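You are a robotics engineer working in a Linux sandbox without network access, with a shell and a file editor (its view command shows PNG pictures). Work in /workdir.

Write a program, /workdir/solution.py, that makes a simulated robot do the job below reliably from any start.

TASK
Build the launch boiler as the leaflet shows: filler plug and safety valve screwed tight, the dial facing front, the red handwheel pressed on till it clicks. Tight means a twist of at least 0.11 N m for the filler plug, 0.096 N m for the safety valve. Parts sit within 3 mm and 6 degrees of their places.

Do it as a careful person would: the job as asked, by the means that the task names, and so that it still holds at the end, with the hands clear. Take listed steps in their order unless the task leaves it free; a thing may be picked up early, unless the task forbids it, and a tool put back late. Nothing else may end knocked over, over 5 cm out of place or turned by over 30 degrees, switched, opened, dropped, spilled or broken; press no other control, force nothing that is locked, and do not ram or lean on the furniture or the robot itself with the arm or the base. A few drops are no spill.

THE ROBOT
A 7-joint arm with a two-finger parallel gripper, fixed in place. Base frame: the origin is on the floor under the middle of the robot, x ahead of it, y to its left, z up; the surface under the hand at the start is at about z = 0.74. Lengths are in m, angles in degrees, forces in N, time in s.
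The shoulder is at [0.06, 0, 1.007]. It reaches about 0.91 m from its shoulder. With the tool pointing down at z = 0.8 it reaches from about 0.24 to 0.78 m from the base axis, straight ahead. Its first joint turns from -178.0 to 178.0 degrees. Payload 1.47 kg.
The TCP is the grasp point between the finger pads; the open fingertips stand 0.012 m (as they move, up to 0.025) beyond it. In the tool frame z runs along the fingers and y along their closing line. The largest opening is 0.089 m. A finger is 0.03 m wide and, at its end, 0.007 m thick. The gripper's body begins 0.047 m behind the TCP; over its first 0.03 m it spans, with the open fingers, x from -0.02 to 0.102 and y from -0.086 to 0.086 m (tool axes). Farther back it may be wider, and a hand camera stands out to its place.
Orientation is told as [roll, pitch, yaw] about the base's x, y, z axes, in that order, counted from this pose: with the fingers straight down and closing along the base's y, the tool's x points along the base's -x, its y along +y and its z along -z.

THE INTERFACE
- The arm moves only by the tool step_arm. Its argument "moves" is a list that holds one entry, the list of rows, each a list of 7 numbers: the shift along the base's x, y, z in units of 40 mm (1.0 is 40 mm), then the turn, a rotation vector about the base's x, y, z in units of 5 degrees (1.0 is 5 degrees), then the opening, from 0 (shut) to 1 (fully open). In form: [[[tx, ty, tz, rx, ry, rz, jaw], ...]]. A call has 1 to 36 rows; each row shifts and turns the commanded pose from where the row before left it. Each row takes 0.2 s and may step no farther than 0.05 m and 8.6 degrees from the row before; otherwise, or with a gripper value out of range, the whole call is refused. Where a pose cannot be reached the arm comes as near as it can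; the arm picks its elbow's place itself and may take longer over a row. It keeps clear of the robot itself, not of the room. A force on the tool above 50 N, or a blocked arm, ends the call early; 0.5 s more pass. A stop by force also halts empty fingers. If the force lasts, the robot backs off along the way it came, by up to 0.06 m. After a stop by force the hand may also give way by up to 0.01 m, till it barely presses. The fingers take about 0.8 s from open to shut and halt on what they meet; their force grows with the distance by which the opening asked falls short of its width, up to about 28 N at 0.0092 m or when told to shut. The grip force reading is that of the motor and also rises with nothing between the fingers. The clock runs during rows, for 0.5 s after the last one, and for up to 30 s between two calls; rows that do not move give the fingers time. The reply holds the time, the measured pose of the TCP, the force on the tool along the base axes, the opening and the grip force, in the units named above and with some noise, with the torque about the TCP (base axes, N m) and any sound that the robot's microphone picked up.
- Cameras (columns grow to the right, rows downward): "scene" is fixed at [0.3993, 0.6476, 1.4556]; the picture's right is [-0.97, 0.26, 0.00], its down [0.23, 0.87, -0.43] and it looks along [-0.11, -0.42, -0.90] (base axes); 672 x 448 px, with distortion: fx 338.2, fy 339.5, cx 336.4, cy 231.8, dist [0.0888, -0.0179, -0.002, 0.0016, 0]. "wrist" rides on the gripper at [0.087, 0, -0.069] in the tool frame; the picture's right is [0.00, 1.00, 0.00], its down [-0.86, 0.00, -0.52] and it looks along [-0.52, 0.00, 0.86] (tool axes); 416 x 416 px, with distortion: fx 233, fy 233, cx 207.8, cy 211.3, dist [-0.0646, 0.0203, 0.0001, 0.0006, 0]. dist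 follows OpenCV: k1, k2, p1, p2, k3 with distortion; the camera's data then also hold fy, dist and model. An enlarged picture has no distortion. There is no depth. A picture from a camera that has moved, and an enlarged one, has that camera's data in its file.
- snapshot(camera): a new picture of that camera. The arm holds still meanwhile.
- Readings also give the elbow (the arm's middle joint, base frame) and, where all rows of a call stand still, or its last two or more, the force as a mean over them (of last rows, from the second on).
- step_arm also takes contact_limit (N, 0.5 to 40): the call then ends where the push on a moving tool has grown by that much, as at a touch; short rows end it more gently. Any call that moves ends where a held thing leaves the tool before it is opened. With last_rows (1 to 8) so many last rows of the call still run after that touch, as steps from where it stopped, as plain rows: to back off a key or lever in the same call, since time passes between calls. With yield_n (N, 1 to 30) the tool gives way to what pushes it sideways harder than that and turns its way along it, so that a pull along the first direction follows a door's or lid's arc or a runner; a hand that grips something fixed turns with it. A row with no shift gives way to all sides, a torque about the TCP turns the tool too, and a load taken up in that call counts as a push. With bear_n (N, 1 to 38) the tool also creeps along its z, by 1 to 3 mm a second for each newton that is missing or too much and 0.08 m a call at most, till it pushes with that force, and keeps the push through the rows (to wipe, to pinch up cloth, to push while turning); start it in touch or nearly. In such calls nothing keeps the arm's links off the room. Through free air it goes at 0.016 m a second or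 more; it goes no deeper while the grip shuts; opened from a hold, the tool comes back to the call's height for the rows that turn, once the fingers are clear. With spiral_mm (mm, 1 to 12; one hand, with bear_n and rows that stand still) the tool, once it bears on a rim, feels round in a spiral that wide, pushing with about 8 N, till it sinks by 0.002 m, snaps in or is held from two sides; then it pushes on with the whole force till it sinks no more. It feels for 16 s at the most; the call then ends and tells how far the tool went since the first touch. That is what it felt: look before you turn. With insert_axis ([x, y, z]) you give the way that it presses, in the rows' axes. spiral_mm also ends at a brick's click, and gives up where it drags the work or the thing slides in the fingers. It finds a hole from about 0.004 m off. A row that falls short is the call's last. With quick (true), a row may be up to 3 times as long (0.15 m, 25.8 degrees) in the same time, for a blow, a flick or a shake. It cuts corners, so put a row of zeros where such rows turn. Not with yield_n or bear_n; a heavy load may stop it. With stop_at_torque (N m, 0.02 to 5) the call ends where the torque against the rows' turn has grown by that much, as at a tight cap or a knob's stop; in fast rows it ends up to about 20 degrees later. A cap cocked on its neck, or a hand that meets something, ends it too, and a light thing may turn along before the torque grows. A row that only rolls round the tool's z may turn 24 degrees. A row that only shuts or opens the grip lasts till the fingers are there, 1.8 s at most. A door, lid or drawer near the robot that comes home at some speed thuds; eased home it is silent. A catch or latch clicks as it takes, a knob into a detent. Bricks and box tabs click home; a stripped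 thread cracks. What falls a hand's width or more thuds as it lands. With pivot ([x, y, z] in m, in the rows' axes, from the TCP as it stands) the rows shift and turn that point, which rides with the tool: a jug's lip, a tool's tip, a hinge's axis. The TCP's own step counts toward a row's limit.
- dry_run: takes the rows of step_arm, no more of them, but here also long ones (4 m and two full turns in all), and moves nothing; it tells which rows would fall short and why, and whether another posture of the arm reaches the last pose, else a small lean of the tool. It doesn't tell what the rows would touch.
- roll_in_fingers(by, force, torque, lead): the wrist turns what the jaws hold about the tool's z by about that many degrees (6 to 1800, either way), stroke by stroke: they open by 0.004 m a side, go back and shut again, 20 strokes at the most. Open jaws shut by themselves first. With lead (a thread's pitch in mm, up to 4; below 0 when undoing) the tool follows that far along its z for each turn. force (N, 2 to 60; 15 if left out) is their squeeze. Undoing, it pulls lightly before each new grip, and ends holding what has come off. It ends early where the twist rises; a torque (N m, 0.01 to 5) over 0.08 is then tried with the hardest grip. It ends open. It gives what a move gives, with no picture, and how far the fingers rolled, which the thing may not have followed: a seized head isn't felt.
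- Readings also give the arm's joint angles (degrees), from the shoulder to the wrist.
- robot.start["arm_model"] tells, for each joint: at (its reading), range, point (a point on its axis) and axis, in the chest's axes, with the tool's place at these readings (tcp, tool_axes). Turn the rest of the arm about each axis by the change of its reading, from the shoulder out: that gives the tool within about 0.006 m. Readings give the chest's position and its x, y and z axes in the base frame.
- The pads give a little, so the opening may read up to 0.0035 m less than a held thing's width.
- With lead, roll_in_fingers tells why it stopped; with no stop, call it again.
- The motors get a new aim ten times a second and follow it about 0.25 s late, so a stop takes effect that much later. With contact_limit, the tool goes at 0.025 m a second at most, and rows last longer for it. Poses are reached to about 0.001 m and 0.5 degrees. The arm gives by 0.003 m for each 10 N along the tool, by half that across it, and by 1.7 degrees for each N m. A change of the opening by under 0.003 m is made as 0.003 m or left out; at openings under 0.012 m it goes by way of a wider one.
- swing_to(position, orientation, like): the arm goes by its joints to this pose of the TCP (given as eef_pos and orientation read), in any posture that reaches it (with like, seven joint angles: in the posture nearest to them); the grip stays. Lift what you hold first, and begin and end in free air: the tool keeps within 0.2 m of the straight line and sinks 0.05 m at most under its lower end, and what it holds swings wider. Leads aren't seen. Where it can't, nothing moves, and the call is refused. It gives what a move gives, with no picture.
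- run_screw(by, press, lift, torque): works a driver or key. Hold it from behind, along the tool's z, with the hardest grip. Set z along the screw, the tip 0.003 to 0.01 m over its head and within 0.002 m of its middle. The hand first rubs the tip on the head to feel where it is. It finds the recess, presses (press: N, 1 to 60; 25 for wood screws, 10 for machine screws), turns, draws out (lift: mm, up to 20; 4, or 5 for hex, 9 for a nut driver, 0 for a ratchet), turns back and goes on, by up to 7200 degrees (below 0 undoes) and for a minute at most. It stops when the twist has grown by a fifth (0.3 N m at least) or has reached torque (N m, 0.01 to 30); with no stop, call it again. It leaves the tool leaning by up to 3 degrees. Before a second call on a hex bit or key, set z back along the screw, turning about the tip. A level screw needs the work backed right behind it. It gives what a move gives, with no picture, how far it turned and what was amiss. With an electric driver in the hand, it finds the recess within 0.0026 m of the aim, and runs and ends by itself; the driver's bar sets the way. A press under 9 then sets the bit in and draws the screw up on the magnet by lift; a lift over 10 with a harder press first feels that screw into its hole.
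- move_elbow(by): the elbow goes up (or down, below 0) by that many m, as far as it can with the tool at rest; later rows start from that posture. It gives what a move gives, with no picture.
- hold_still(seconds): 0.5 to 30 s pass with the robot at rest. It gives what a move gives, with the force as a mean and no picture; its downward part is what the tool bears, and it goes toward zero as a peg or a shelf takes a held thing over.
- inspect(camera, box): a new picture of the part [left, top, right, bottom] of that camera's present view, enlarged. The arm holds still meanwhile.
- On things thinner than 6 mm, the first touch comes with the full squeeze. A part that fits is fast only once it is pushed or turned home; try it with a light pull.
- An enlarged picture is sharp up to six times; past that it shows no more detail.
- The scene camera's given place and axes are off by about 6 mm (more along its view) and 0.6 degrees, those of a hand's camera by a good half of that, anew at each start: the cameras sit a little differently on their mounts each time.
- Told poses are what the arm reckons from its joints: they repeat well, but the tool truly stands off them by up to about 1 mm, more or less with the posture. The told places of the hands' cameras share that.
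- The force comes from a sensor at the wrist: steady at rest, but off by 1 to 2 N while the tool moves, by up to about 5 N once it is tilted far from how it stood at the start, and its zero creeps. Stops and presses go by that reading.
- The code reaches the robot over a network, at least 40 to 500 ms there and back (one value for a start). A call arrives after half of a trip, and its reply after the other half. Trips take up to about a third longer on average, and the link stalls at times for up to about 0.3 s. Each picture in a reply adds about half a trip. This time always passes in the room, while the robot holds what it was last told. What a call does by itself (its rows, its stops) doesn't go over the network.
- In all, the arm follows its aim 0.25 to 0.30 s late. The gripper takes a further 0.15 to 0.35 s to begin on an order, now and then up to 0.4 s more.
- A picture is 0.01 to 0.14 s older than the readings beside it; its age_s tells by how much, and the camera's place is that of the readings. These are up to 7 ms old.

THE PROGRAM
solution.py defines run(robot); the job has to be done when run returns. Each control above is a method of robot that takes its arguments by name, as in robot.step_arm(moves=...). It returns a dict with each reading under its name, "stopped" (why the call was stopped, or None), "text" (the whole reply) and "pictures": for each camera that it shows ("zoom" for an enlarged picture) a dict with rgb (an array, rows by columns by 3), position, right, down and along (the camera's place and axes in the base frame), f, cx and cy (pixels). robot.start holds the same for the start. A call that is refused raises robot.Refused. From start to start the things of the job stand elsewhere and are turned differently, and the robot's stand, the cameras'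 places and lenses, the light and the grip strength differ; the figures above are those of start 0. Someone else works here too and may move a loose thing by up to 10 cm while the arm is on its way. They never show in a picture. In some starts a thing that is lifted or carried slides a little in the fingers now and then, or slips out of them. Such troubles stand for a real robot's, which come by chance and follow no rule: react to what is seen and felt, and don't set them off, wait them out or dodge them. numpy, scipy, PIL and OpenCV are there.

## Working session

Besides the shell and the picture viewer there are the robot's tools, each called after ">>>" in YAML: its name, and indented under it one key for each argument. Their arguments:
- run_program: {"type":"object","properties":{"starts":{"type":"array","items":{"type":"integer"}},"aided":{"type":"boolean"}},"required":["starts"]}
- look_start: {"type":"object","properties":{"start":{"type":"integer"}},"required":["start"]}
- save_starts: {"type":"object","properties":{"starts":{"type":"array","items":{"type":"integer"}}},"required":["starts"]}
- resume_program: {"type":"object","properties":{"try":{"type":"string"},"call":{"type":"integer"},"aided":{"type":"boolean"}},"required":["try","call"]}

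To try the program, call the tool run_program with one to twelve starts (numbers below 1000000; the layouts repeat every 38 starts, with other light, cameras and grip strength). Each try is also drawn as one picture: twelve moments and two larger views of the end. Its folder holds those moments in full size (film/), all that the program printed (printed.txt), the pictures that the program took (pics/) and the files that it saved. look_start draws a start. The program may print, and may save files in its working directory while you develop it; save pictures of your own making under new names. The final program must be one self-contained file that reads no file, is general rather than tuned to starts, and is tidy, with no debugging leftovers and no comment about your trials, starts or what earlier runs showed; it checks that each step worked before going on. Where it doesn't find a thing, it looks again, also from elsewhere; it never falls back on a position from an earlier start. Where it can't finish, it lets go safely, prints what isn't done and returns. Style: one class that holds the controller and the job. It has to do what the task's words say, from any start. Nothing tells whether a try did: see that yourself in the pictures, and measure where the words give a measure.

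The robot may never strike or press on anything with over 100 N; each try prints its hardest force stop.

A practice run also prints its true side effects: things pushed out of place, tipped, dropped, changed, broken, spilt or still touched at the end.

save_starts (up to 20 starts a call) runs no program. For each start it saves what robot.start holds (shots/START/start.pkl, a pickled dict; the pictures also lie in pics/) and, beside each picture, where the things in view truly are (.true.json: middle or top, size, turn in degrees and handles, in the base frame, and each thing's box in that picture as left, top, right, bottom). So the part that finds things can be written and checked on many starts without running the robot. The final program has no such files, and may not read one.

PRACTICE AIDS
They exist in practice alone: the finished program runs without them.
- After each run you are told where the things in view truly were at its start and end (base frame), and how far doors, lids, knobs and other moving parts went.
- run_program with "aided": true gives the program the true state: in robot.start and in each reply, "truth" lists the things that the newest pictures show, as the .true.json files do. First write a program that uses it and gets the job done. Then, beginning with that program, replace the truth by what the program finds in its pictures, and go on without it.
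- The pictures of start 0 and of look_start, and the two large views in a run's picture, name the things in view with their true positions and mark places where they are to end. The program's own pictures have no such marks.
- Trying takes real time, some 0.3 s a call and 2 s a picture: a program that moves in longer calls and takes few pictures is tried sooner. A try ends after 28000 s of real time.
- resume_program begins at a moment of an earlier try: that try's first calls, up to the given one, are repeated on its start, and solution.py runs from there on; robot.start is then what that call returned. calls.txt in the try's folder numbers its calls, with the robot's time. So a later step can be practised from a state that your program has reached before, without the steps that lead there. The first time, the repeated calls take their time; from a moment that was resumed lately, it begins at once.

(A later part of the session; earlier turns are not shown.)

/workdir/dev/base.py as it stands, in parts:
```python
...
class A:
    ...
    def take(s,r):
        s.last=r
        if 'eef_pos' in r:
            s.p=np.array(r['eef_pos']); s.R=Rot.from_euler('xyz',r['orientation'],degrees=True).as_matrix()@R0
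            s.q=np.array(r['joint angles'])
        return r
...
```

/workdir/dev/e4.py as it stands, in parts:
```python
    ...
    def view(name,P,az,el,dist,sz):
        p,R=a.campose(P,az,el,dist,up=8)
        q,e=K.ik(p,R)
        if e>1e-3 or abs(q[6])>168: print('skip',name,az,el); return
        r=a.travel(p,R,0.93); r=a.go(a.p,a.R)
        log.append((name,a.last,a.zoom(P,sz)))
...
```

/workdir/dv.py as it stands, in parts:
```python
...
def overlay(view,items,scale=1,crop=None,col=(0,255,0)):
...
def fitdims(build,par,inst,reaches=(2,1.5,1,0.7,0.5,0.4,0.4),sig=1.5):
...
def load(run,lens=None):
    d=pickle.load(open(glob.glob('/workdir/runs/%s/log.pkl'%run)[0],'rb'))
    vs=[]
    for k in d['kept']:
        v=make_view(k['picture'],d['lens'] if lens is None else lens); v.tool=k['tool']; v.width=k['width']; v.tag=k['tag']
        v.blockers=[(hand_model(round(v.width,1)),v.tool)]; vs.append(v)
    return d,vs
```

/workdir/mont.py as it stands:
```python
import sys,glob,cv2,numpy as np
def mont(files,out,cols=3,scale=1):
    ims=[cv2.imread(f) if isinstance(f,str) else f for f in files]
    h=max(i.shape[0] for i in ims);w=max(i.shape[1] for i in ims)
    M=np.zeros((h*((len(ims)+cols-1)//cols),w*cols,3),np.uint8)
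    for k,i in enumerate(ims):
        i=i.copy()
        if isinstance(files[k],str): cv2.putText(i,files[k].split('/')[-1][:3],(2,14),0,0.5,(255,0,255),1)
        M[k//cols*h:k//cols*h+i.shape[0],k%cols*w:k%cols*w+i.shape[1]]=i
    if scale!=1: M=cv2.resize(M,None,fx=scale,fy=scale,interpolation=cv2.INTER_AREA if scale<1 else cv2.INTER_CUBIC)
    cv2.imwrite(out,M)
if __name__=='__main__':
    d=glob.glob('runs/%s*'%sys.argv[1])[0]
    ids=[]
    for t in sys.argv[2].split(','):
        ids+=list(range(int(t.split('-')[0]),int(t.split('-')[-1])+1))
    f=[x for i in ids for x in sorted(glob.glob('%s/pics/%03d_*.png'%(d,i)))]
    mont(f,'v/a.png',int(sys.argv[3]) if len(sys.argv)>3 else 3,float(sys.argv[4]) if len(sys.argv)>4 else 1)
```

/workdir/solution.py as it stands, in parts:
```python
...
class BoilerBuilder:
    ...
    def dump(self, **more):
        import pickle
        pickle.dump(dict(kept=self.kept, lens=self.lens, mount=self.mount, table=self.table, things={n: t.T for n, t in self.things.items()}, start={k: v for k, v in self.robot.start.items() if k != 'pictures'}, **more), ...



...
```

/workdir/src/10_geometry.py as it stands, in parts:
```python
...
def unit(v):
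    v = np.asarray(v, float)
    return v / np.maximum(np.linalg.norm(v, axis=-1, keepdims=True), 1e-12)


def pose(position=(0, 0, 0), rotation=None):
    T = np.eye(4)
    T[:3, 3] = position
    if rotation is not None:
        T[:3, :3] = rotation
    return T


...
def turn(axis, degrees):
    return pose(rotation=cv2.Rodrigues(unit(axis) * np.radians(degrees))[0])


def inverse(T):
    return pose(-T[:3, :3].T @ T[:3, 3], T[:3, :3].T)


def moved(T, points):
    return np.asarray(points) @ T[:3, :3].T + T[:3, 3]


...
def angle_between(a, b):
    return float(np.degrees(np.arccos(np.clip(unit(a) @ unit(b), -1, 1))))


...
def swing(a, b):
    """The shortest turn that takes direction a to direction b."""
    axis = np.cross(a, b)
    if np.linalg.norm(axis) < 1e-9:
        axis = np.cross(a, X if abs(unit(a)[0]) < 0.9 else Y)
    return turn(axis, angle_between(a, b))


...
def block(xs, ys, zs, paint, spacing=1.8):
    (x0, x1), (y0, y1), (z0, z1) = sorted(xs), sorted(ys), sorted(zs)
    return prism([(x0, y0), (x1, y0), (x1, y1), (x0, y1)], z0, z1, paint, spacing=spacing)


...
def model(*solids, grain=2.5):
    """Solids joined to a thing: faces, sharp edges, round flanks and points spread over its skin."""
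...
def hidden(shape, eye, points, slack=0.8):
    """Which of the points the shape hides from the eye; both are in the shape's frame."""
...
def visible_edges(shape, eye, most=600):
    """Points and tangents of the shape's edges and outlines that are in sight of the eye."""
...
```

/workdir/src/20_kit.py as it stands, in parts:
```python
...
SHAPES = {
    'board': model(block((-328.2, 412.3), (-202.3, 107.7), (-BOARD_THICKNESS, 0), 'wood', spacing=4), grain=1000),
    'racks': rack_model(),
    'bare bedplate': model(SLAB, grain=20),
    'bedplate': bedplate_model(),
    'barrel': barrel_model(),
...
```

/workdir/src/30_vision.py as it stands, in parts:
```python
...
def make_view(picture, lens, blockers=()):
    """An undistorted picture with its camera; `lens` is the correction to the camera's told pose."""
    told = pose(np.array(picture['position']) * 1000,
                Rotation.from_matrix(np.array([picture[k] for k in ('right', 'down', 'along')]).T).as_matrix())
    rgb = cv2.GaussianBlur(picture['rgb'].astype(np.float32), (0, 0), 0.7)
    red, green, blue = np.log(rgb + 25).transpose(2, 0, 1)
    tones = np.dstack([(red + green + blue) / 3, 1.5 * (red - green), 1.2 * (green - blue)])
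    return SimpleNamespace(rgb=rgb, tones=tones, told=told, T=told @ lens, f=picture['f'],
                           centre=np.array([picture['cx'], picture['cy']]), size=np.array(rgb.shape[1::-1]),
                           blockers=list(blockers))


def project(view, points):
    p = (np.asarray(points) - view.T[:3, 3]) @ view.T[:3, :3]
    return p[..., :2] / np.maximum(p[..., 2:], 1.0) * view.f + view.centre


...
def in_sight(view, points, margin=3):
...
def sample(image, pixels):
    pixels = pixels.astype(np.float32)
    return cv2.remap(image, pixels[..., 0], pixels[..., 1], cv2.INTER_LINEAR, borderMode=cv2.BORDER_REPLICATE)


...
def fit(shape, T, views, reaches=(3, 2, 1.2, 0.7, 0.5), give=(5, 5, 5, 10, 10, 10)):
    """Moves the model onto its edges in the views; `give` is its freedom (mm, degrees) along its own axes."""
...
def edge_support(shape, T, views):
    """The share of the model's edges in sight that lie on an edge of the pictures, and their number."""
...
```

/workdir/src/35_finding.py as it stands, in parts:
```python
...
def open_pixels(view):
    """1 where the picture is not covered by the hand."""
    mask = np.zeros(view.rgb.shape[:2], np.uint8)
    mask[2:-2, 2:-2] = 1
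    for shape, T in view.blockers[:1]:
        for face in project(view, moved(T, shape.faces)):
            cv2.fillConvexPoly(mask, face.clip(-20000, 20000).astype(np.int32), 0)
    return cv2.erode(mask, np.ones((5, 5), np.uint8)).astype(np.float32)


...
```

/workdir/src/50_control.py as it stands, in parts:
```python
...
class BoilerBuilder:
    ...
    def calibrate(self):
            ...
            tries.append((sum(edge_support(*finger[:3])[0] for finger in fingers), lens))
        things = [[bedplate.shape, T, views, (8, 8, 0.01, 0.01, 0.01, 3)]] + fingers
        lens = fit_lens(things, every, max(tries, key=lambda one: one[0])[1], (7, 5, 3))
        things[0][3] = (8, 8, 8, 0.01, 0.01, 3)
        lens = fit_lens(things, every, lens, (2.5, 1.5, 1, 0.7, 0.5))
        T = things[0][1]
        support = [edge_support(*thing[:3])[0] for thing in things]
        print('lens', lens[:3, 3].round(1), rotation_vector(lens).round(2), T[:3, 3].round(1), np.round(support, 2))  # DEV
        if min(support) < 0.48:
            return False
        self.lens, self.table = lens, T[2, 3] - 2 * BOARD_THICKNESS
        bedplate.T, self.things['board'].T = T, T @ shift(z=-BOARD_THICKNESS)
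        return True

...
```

View /workdir/v/a.png

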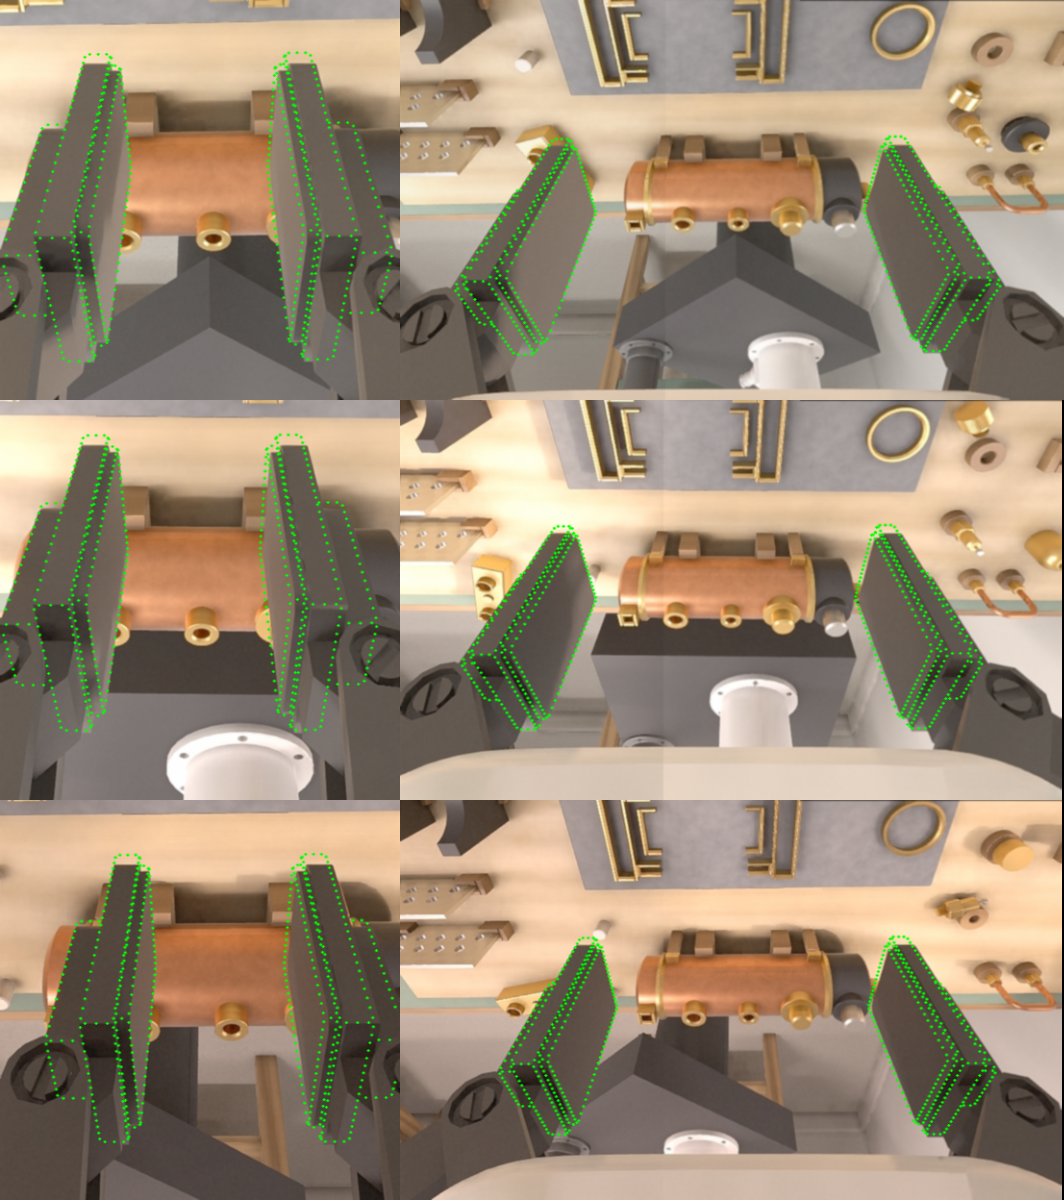

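```bash
cd /workdir && sed -i 's/if min(support) < 0.48:/if support[0] < 0.5 or min(support) < 0.35:/' src/50_control.py && cat > src/37_search.py <<'E'


def sphere(count):
    k = np.arange(count) + 0.5
    z, a = 1 - 2 * k / count, k * np.pi * (3 - 5 ** 0.5)
    return np.c_[np.sqrt(1 - z * z) * np.cos(a), np.sqrt(1 - z * z) * np.sin(a), z]


SIGHTS = sphere(300)
PAINTS = ('brass', 'copper', 'black', 'white', 'red', 'steel')


@lru_cache(None)
def attitudes(kind):
    """The turns in which a loose part is looked for."""
    if kind in ('burner', 'dial'):
        ups = [Z, Y, -Y, -Z] + [(turn(Z, a) @ turn(X, tilt))[:3, 2] for tilt in (14, 28) for a in range(0, 360, 60)]
        yaws = range(0, 180, 9) if kind == 'burner' else range(0, 360, 15)
        return np.array([(turn(Z, yaw) @ swing(up, Z))[:3, :3] for up in ups for yaw in yaws])
    level = [turn(Z, a)[:3, 0] for a in range(0, 360, 10)]
    return np.array([swing(Z, axis)[:3, :3] for axis in (Z, -Z, *level, *sphere(170))])


@lru_cache(None)
def template(kind, sight):
    """Edge points, their tangents, skin points and their paints, as a part shows them from one side."""
    shape = SHAPES[kind]
    eye = shape.middle + 400 * SIGHTS[sight]
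    points, tangents = visible_edges(shape, eye)
    facing = np.flatnonzero(shape.skin_normals @ SIGHTS[sight] > 0.35)
    facing = facing[np.linspace(0, len(facing) - 1, 120).astype(int)]
    facing = facing[~hidden(shape, eye, shape.skin[facing])]
    facing = facing[np.linspace(0, len(facing) - 1, 30).astype(int)]
    some = np.linspace(0, len(points) - 1, 70).astype(int)
    return (points[some] - shape.middle, tangents[some], shape.skin[facing] - shape.middle,
            np.array([PAINTS.index(paint) for paint in shape.skin_paints[facing]]))


def patch_about(view, centre, half=110, scale=0.8):
    """A cut-out that faces the centre: the strength of its edges in eight directions, and its paints."""
    sight = unit(view.T[:3, 3] - centre)
    right = unit(np.cross(sight, view.T[:3, 1]))
    axes = np.array([right, np.cross(right, sight)])
    steps = np.arange(-half, half + 1) * scale
    pixels = project(view, centre + np.stack(np.meshgrid(steps, steps), -1) @ axes)
    tones, seen = sample(view.tones, pixels), sample(open_pixels(view), pixels)
    gx, gy = (cv2.Sobel(tones, -1, *order, scale=0.25) for order in ((1, 0), (0, 1)))
    a, b = (gx * gx - gy * gy).sum(2), 2 * (gx * gy).sum(2)
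    strength = np.hypot(a, b) ** 0.5
    merit = seen * strength ** 2 / (strength ** 2 + 0.1 ** 2) * (strength > 0.6 * cv2.dilate(strength, np.ones((3, 3))))
    normal = np.arctan2(b, a)
    edges = [merit * np.maximum(0, -np.cos(normal - k * np.pi / 4)) ** 2 for k in range(8)]
    return SimpleNamespace(sight=sight, axes=axes / scale, half=half, scale=scale, edges=np.array(edges, np.float32),
                           paints=paint_maps(tones, view).transpose(2, 0, 1))


def search(kind, centre, lifts, patches, count=3):
    """The best few poses of a part near the centre, with its lowest point at one of the given heights."""
    shape, turns = SHAPES[kind], attitudes(kind)
    step = max(1.6, shape.reach / 11)
    grid = np.arange(-6, 7) * step
    shifts = np.array([(x, y, z - centre[2]) for x in grid for y in grid for z in lifts if np.hypot(x, y) < 6.3 * step])
    stand = -((shape.cloud[::3] - shape.middle) @ turns[:, 2].T).min(0)
    total = 0
    for patch in patches:
        size, blur = 2 * patch.half + 1, 2 * round(0.4 * step / patch.scale) + 1
        maps = np.array([cv2.blur(cv2.dilate(e, np.ones((blur, blur))), (blur, blur)) for e in patch.edges] + list(patch.paints))
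        seen = [template(kind, sight) for sight in ((patch.sight @ turns) @ SIGHTS.T).argmax(1)]
        points, tangents, skin, paints = (np.array(one) for one in zip(*seen))
        flat = np.einsum('ij,njk->nki', patch.axes, turns)
        along = tangents @ flat
        layers = np.c_[np.rint(np.arctan2(along[..., 1], along[..., 0]) * 8 / np.pi).astype(int) % 8, 8 + paints]
        pixels = np.concatenate([points, skin], 1) @ flat + stand[:, None, None] * patch.axes[:, 2] + patch.half
        index = layers * size * size + np.rint(pixels).astype(int) @ (1, size)
        offsets = np.rint(shifts @ patch.axes.T).astype(int) @ (1, size)
        values = (maps * 255).astype(np.uint8).take(index.astype(np.int32)[:, :, None] + offsets.astype(np.int32), mode='clip')
        total = total + values[:, :70].mean(1, dtype=np.float32) + 0.5 * values[:, 70:].mean(1, dtype=np.float32)
    found, best = [], total.max(1)
    for _ in range(count):
        n = best.argmax()
        middle = centre + shifts[total[n].argmax()] + Z * stand[n]
        found.append((best[n] / 255 / len(patches), pose(middle, turns[n]) @ pose(-shape.middle)))
        alike = turns[:, :, 2] @ turns[n][:, 2] > 0.88
        if kind in ('burner', 'dial'):
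            alike &= turns[:, :, 0] @ turns[n][:, 0] > 0.88
        best[alike] = 0
    return found


def paint_maps(tones, view):
    return np.zeros((*tones.shape[:2], 6), np.float32)
E
python3 - <<'E'
s=open('/workdir/src/35_finding.py').read()
s=s.replace('''    mask = np.zeros(view.rgb.shape[:2], np.uint8)
    mask[2:-2, 2:-2] = 1
    for shape, T in view.blockers[:1]:
        for face in project(view, moved(T, shape.faces)):
            cv2.fillConvexPoly(mask, face.clip(-20000, 20000).astype(np.int32), 0)
    return cv2.erode(mask, np.ones((5, 5), np.uint8)).astype(np.float32)
''','''    if view.open is None:
        mask = np.pad(view.rgb[1:-1, 1:-1].max(2) > 0, 1).astype(np.uint8)
        for shape, T in view.blockers[:1]:
            for face in project(view, moved(T, shape.faces)):
                cv2.fillConvexPoly(mask, face.clip(-20000, 20000).astype(np.int32), 0)
        view.open = cv2.erode(mask, np.ones((11, 11), np.uint8)).astype(np.float32)
    return view.open
''')
open('/workdir/src/35_finding.py','w').write(s)
s=open('/workdir/src/30_vision.py').read()
s=s.replace("blockers=list(blockers))","blockers=list(blockers), open=None)")
open('/workdir/src/30_vision.py','w').write(s)
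E
cat >> dv.py <<'E'
KIND={'ceramic wick':'wick','spirit burner':'burner','brass steam dome':'dome','pressure dial':'dial','black funnel':'funnel','copper funnel top':'funnel top','oil separator':'separator','black separator top':'separator top','filler plug':'plug','black boiler saddle':'saddle','pierced side shield':'shield','copper boiler barrel':'barrel','copper exhaust bend':'bend'}
def truth(s):
    from tab import T
    return [(KIND[x['name']],np.array(x['centre'])*1000,x['tilt'],x['yaw']) for x in T[s%38]]
def best_views(views,c,n=3):
    ok=[v for v in views if in_sight(v,c+np.array([(0,0,0),(20,20,10),(-20,20,10),(20,-20,10),(-20,-20,10.)])).all()]
    return sorted(ok,key=lambda v:np.linalg.norm(v.T[:3,3]-c)/v.f)[:n]
E
cat > t2.py <<'E'
from dv import *
res={}
ims=[]
for s in (0,2,3,4,5,7,10,17,20,27,32,35):
    d,vs=load('013_start%d'%s); vs=[v for v in vs if v.tag=='sweep'][::2]; B=d['things']['board']
    t=time.time(); out=[]
    for kind,c,tilt,yaw in truth(s):
        if kind in('saddle','shield','barrel','bend'): continue
        V=best_views(vs,c); sh=SHAPES[kind]
        c0=c+(2,-3,0); P=[patch_about(v,c0) for v in V]
        f=search(kind,c0,d['table']+np.array([0,4,8,12]),P)
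        fits=[fit(sh,T,V,(3,2,1.2,.7),(5,5,4,12,12,12)) for _,T in f]; sup=[edge_support(sh,T,V)[0] for T in fits]
        T=fits[int(np.argmax(sup))]; e=np.linalg.norm(moved(T,sh.middle)-c); dt=angle_between(T[:3,2],Z)-tilt
        out.append('%s%s %d %.2f/%.2f e%.1f t%.0f'%(kind[:5],kind[-3:] if ' ' in kind else '',len(V),f[0][0],max(sup),e,dt))
        res[s,len(out)]=(kind,T,e,dt)
    print(s,'%.0fs'%(time.time()-t),' | '.join(out))
pickle.dump(res,open('lab.pkl','wb'))
E
python3 t2.py
```

```text
0 3s burne 3 0.75/0.77 e5.8 t177 | wick 2 0.73/0.81 e2.4 t180 | wick 2 0.75/0.69 e1.5 t166 | dome 2 0.66/0.57 e2.0 t3 | dial 3 0.62/0.53 e4.7 t2 | funne 2 0.75/0.51 e1.8 t-3 | funnetop 3 0.83/0.51 e1.3 t0 | separ 2 0.75/0.69 e2.6 t-0 | separtop 3 0.76/0.64 e2.4 t1 | plug 3 0.73/0.81 e2.1 t1
2 2s burne 2 0.72/0.66 e2.1 t0 | wick 3 0.67/0.59 e2.0 t177 | wick 3 0.73/0.67 e2.4 t166 | dome 2 0.69/0.68 e0.9 t-2 | dial 3 0.64/0.57 e1.9 t2 | funne 2 0.82/0.73 e1.9 t0 | funnetop 3 0.79/0.72 e1.2 t1 | separ 2 0.88/0.82 e0.6 t180 | separtop 3 0.80/0.60 e1.8 t1 | plug 3 0.77/0.92 e1.2 t1
3 2s burne 3 0.74/0.56 e3.1 t-0 | wick 2 0.72/0.92 e3.9 t178 | wick 3 0.70/0.72 e4.7 t177 | dome 2 0.65/0.62 e3.3 t-3 | dial 3 0.63/0.69 e2.1 t1 | funne 3 0.80/0.60 e1.7 t0 | funnetop 3 0.71/0.54 e3.0 t-4 | separ 2 0.85/0.74 e2.2 t180 | separtop 3 0.78/0.55 e2.5 t1 | plug 3 0.78/0.85 e2.7 t1
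4 2s burne 3 0.73/0.53 e6.7 t177 | wick 3 0.72/0.59 e2.6 t177 | wick 3 0.74/0.70 e1.0 t179 | dome 2 0.70/0.68 e1.7 t-3 | dial 3 0.64/0.54 e1.4 t2 | funne 2 0.82/0.81 e2.1 t0 | funnetop 3 0.49/0.47 e1.8 t2 | separ 2 0.87/0.76 e1.7 t180 | separtop 3 0.77/0.57 e1.5 t1 | plug 3 0.73/0.75 e0.9 t0
5 2s burne 2 0.80/0.66 e8.7 t147 | wick 3 0.66/0.76 e1.0 t175 | wick 3 0.53/0.61 e3.8 t151 | dome 3 0.65/0.51 e0.8 t1 | dial 3 0.63/0.49 e1.7 t1 | funne 3 0.80/0.60 e0.5 t0 | funnetop 3 0.72/0.51 e1.1 t-5 | separ 2 0.88/0.69 e0.8 t180 | separtop 3 0.60/0.54 e0.5 t0 | plug 3 0.62/0.38 e6.4 t-68
7 2s burne 3 0.79/0.54 e5.6 t178 | wick 3 0.63/0.50 e1.0 t0 | wick 3 0.76/0.71 e2.2 t178 | dome 2 0.81/0.79 e0.7 t0 | dial 3 0.66/0.48 e1.2 t2 | funne 3 0.86/0.61 e2.1 t0 | funnetop 3 0.72/0.61 e2.0 t1 | separ 2 0.75/0.64 e2.7 t2 | separtop 3 0.77/0.62 e0.2 t0 | plug 3 0.63/0.49 e2.1 t3
10 2s burne 2 0.78/0.60 e0.4 t2 | wick 2 0.65/0.69 e1.8 t179 | wick 3 0.63/0.68 e1.5 t178 | dome 2 0.66/0.58 e1.1 t0 | dial 3 0.61/0.50 e0.4 t2 | funne 2 0.87/0.69 e1.5 t0 | funnetop 2 0.84/0.63 e2.2 t0 | separ 2 0.85/0.63 e1.6 t180 | separtop 2 0.70/0.55 e2.6 t-2 | plug 3 0.62/0.42 e4.5 t-63
17 2s burne 2 0.79/0.58 e1.5 t-3 | wick 3 0.73/0.73 e1.8 t174 | wick 2 0.70/0.67 e3.5 t178 | dome 2 0.63/0.66 e1.2 t1 | dial 3 0.68/0.47 e1.8 t2 | funne 3 0.86/0.63 e1.3 t0 | funnetop 2 0.84/0.72 e0.9 t1 | separ 3 0.86/0.62 e1.7 t0 | separtop 3 0.79/0.59 e0.6 t0 | plug 3 0.62/0.54 e1.7 t-1
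20 2s burne 2 0.78/0.63 e1.3 t1 | wick 3 0.64/0.55 e2.1 t178 | wick 3 0.67/0.67 e1.8 t176 | dome 2 0.75/0.80 e1.6 t-1 | dial 3 0.64/0.62 e0.8 t0 | funne 3 0.85/0.64 e1.1 t0 | funnetop 3 0.82/0.69 e0.4 t1 | separ 2 0.87/0.73 e1.1 t180 | separtop 3 0.59/0.58 e1.4 t0 | plug 3 0.71/0.67 e1.2 t1
27 2s burne 3 0.74/0.58 e1.7 t3 | wick 3 0.73/0.63 e1.6 t-2 | wick 3 0.67/0.70 e2.4 t178 | dome 2 0.72/0.69 e1.4 t1 | dial 3 0.51/0.44 e2.0 t2 | funne 2 0.90/0.74 e2.0 t0 | funnetop 3 0.75/0.61 e2.2 t1 | separ 2 0.74/0.75 e1.5 t-0 | separtop 3 0.74/0.54 e1.6 t0 | plug 3 0.56/0.35 e4.7 t-10
32 2s burne 2 0.71/0.76 e7.1 t179 | wick 2 0.70/0.71 e0.9 t3 | wick 3 0.70/0.75 e1.3 t178 | dome 2 0.71/0.69 e0.4 t0 | dial 3 0.64/0.57 e0.8 t1 | funne 3 0.81/0.60 e0.9 t0 | funnetop 3 0.81/0.65 e1.2 t1 | separ 2 0.81/0.57 e1.2 t0 | separtop 3 0.67/0.63 e1.7 t-1 | plug 3 0.63/0.43 e1.0 t-6
35 2s burne 2 0.76/0.67 e7.1 t177 | wick 2 0.70/0.69 e2.0 t64 | wick 3 0.71/0.80 e0.6 t178 | dome 2 0.72/0.69 e1.9 t0 | dial 3 0.67/0.59 e0.9 t0 | funne 2 0.68/0.49 e3.3 t-5 | funnetop 3 0.82/0.76 e1.1 t1 | separ 2 0.73/0.75 e2.3 t-0 | separtop 3 0.82/0.64 e1.2 t0 | plug 3 0.81/0.84 e1.5 t3
```

```bash
cd /workdir && cat > t3.py <<'E'
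from dv import *
res=pickle.load(open('lab.pkl','rb'))
D={}
rng=np.random.default_rng(0)
for s in (0,2,3,4,5,7,10,17,20,27,32,35):
    d,vs=load('013_start%d'%s); vs=[v for v in vs if v.tag=='sweep'][::2]; B=d['things']['board']
    refs=[]
    for v in vs:
        g=moved(B,np.c_[rng.uniform(-320,400,3000),rng.uniform(-195,100,3000),np.zeros(3000)]); g=g[in_sight(v,g)]
        t=sample(v.tones,project(v,g)[None])[0]; v.ref=np.median(t[t[:,0]>np.median(t[:,0])-0.15],0); refs.append(v.ref)
        D.setdefault('wood',[]).append(t[t[:,0]>np.median(t[:,0])-0.3][:300]-v.ref)
        g=moved(B,np.c_[rng.uniform(-320,400,600),rng.uniform(115,150,600),np.zeros(600)-12]); g=g[in_sight(v,g)]
        D.setdefault('mat',[]).append(sample(v.tones,project(v,g)[None])[0]-v.ref)
    print(s,np.round(np.min(refs,0),2),np.round(np.max(refs,0),2))
    for (ss,_),(kind,T,e,dt) in res.items():
        if ss!=s or e>3.5 or (abs(dt)>10 and kind not in('wick','separator')): continue
        sh=SHAPES[kind]
        for v in best_views(vs,moved(T,sh.middle)):
            eye=moved(inverse(T),v.T[:3,3]); ok=((sh.skin_normals*unit(eye-sh.skin)).sum(1)>0.5); ok[ok]=~hidden(sh,eye,sh.skin[ok])
            t=sample(v.tones,project(v,moved(T,sh.skin[ok]))[None])[0]-v.ref
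            for p in set(sh.skin_paints[ok]):
                a=t[sh.skin_paints[ok]==p]; D.setdefault(p,[]).append(a[rng.integers(0,len(a),min(len(a),60))])
D={k:np.vstack(v) for k,v in D.items()}
col=dict(wood=(120,190,230),mat=(90,160,60),brass=(0,220,255),copper=(0,90,255),black=(255,80,0),white=(255,255,255),steel=(255,0,255))
ims=[]
for a,b in ((1,2),(2,0),(1,0)):
    im=np.zeros((500,500,3),np.uint8); rg={0:(-2.2,0.6),1:(-1,1.3),2:(-0.7,1.1)}
    f=lambda t,k:((t-rg[k][0])/(rg[k][1]-rg[k][0])*499).astype(int).clip(0,499)
    for k in ('brass','mat','wood','copper','black','white'):
        t=D[k][rng.integers(0,len(D[k]),2500)]; im[499-f(t[:,b],b),f(t[:,a],a)]=col[k]
    for g in np.arange(-2,1.3,0.5):
        cv2.putText(im,'%.1f'%g,(int(f(np.array(g),a)),495),0,0.35,(200,200,200)); cv2.putText(im,'%.1f'%g,(0,499-int(f(np.array(g),b))),0,0.35,(200,200,200))
    ims.append(im)
mont(ims,'v/a.png',3)
for k in D: print(k,len(D[k]),*np.percentile(D[k],[5,25,50,75,95],axis=0).T)
pickle.dump(D,open('col.pkl','wb'))
E
python3 t3.py
```

```text
0 [5.21 0.22 0.23] [5.44 0.26 0.28]
2 [5.16 0.16 0.2 ] [5.3  0.19 0.25]
3 [5.19 0.23 0.26] [5.37 0.26 0.32]
4 [5.08 0.38 0.32] [5.34 0.41 0.37]
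5 [5.16 0.11 0.27] [5.51 0.29 0.33]
7 [5.23 0.17 0.29] [5.46 0.32 0.34]
10 [5.26 0.16 0.2 ] [5.37 0.18 0.22]
17 [5.22 0.08 0.17] [5.42 0.12 0.22]
20 [5.18 0.14 0.16] [5.36 0.18 0.23]
27 [5.18 0.23 0.27] [5.38 0.27 0.33]
32 [5.2  0.25 0.25] [5.37 0.27 0.29]
35 [5.26 0.14 0.23] [5.45 0.19 0.29]
wood 21600 [-0.35 -0.15 -0.03  0.06  0.17] [-0.2  -0.02 -0.    0.02  0.09] [-0.28 -0.03 -0.    0.03  0.08]
mat 25599 [-0.81 -0.44 -0.35 -0.26 -0.12] [-0.46 -0.43 -0.41 -0.38 -0.15] [-0.19 -0.15 -0.13 -0.12 -0.09]
white 2911 [-0.4   0.15  0.23  0.3   0.41] [-0.27 -0.2  -0.16 -0.12 -0.03] [-0.29 -0.24 -0.22 -0.18 -0.09]
brass 8989 [-1.19 -0.66 -0.46 -0.24  0.23] [-0.17  0.08  0.13  0.23  0.49] [-0.1   0.27  0.35  0.44  0.7 ]
steel 575 [-0.52 -0.28 -0.1   0.16  0.33] [-0.28 -0.2  -0.15 -0.09  0.07] [-0.27 -0.22 -0.19 -0.11  0.19]
black 3888 [-1.45 -1.22 -1.07 -0.93 -0.63] [-0.23 -0.18 -0.15 -0.1  -0.02] [-0.31 -0.27 -0.24 -0.2  -0.09]
copper 2040 [-1.22 -0.91 -0.72 -0.52 -0.1 ] [0.06 0.4  0.53 0.73 0.92] [0.   0.14 0.19 0.3  0.41]
```

View /workdir/v/a.png

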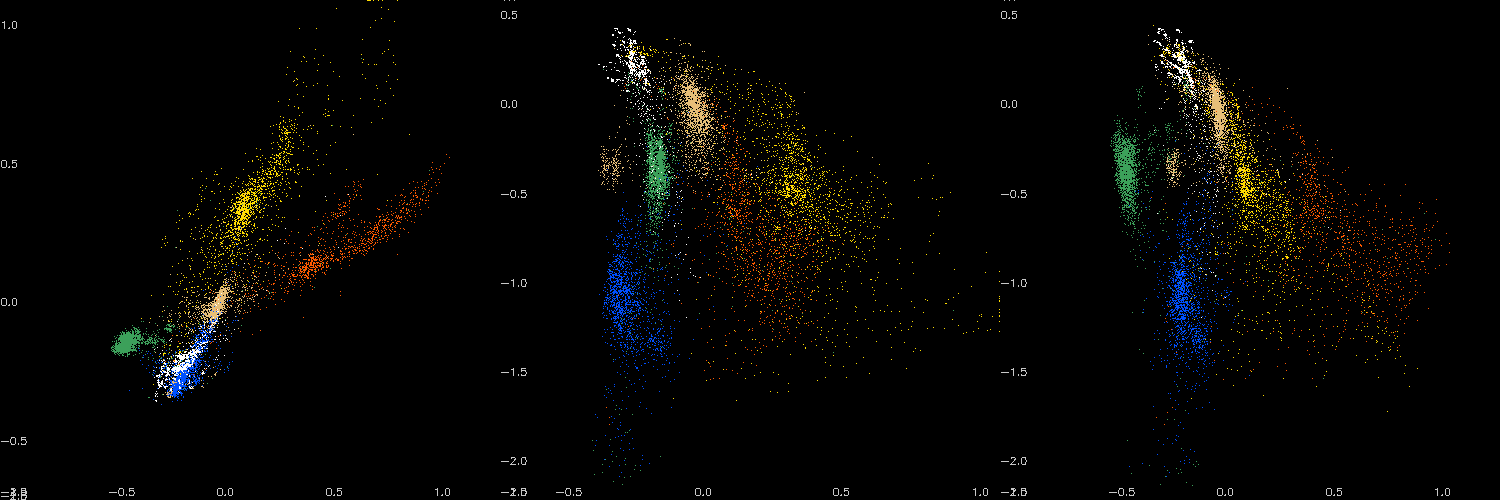

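```bash
cd /workdir && cat > m11.py <<'E'
from dv import *
for s in (0,3,10,17,20):
    d,vs=load('013_start%d'%s); vs=[v for v in vs if v.tag=='sweep'][::2]; B=d['things']['board']
    fitdims(lambda p:model(block((p.x0,p.x1),(p.y0,p.y1),(-12,0),'wood',4),grain=1000),dict(x0=-328.2,x1=412.3,y0=-202.3,y1=107.7),[[B,vs,(1e-3,)*6]],(3,2,1.2,1,1),5)
d,vs=load('013_start17'); B=d['things']['board']; c=[v for v in vs if v.tag=='sweep'][::2]
ims=[]
for pt,h in (((-190,40,0),60),((-243,-77,0),70),((31,-146,20),110),((265,-55,0),60),((297,-167,0),40)):
    P=moved(B,pt)
    for v in best_views(c,P,2): ims.append(overlay(v,[(SHAPES['racks'],B)],crop=(P,h,370)))
mont(ims,'v/a.png',4)
E
python3 m11.py
```

```text
x0=-327.9 x1=411.8 y0=-203.2 y1=107.2 | sup [0.74]
x0=-328.4 x1=413.2 y0=-202.7 y1=107.2 | sup [0.77]
x0=-328.2 x1=412.6 y0=-202.3 y1=107.8 | sup [0.5]
x0=-328.6 x1=412.4 y0=-202.9 y1=107.7 | sup [0.55]
x0=-327.7 x1=412.6 y0=-203.1 y1=107.0 | sup [0.53]
```

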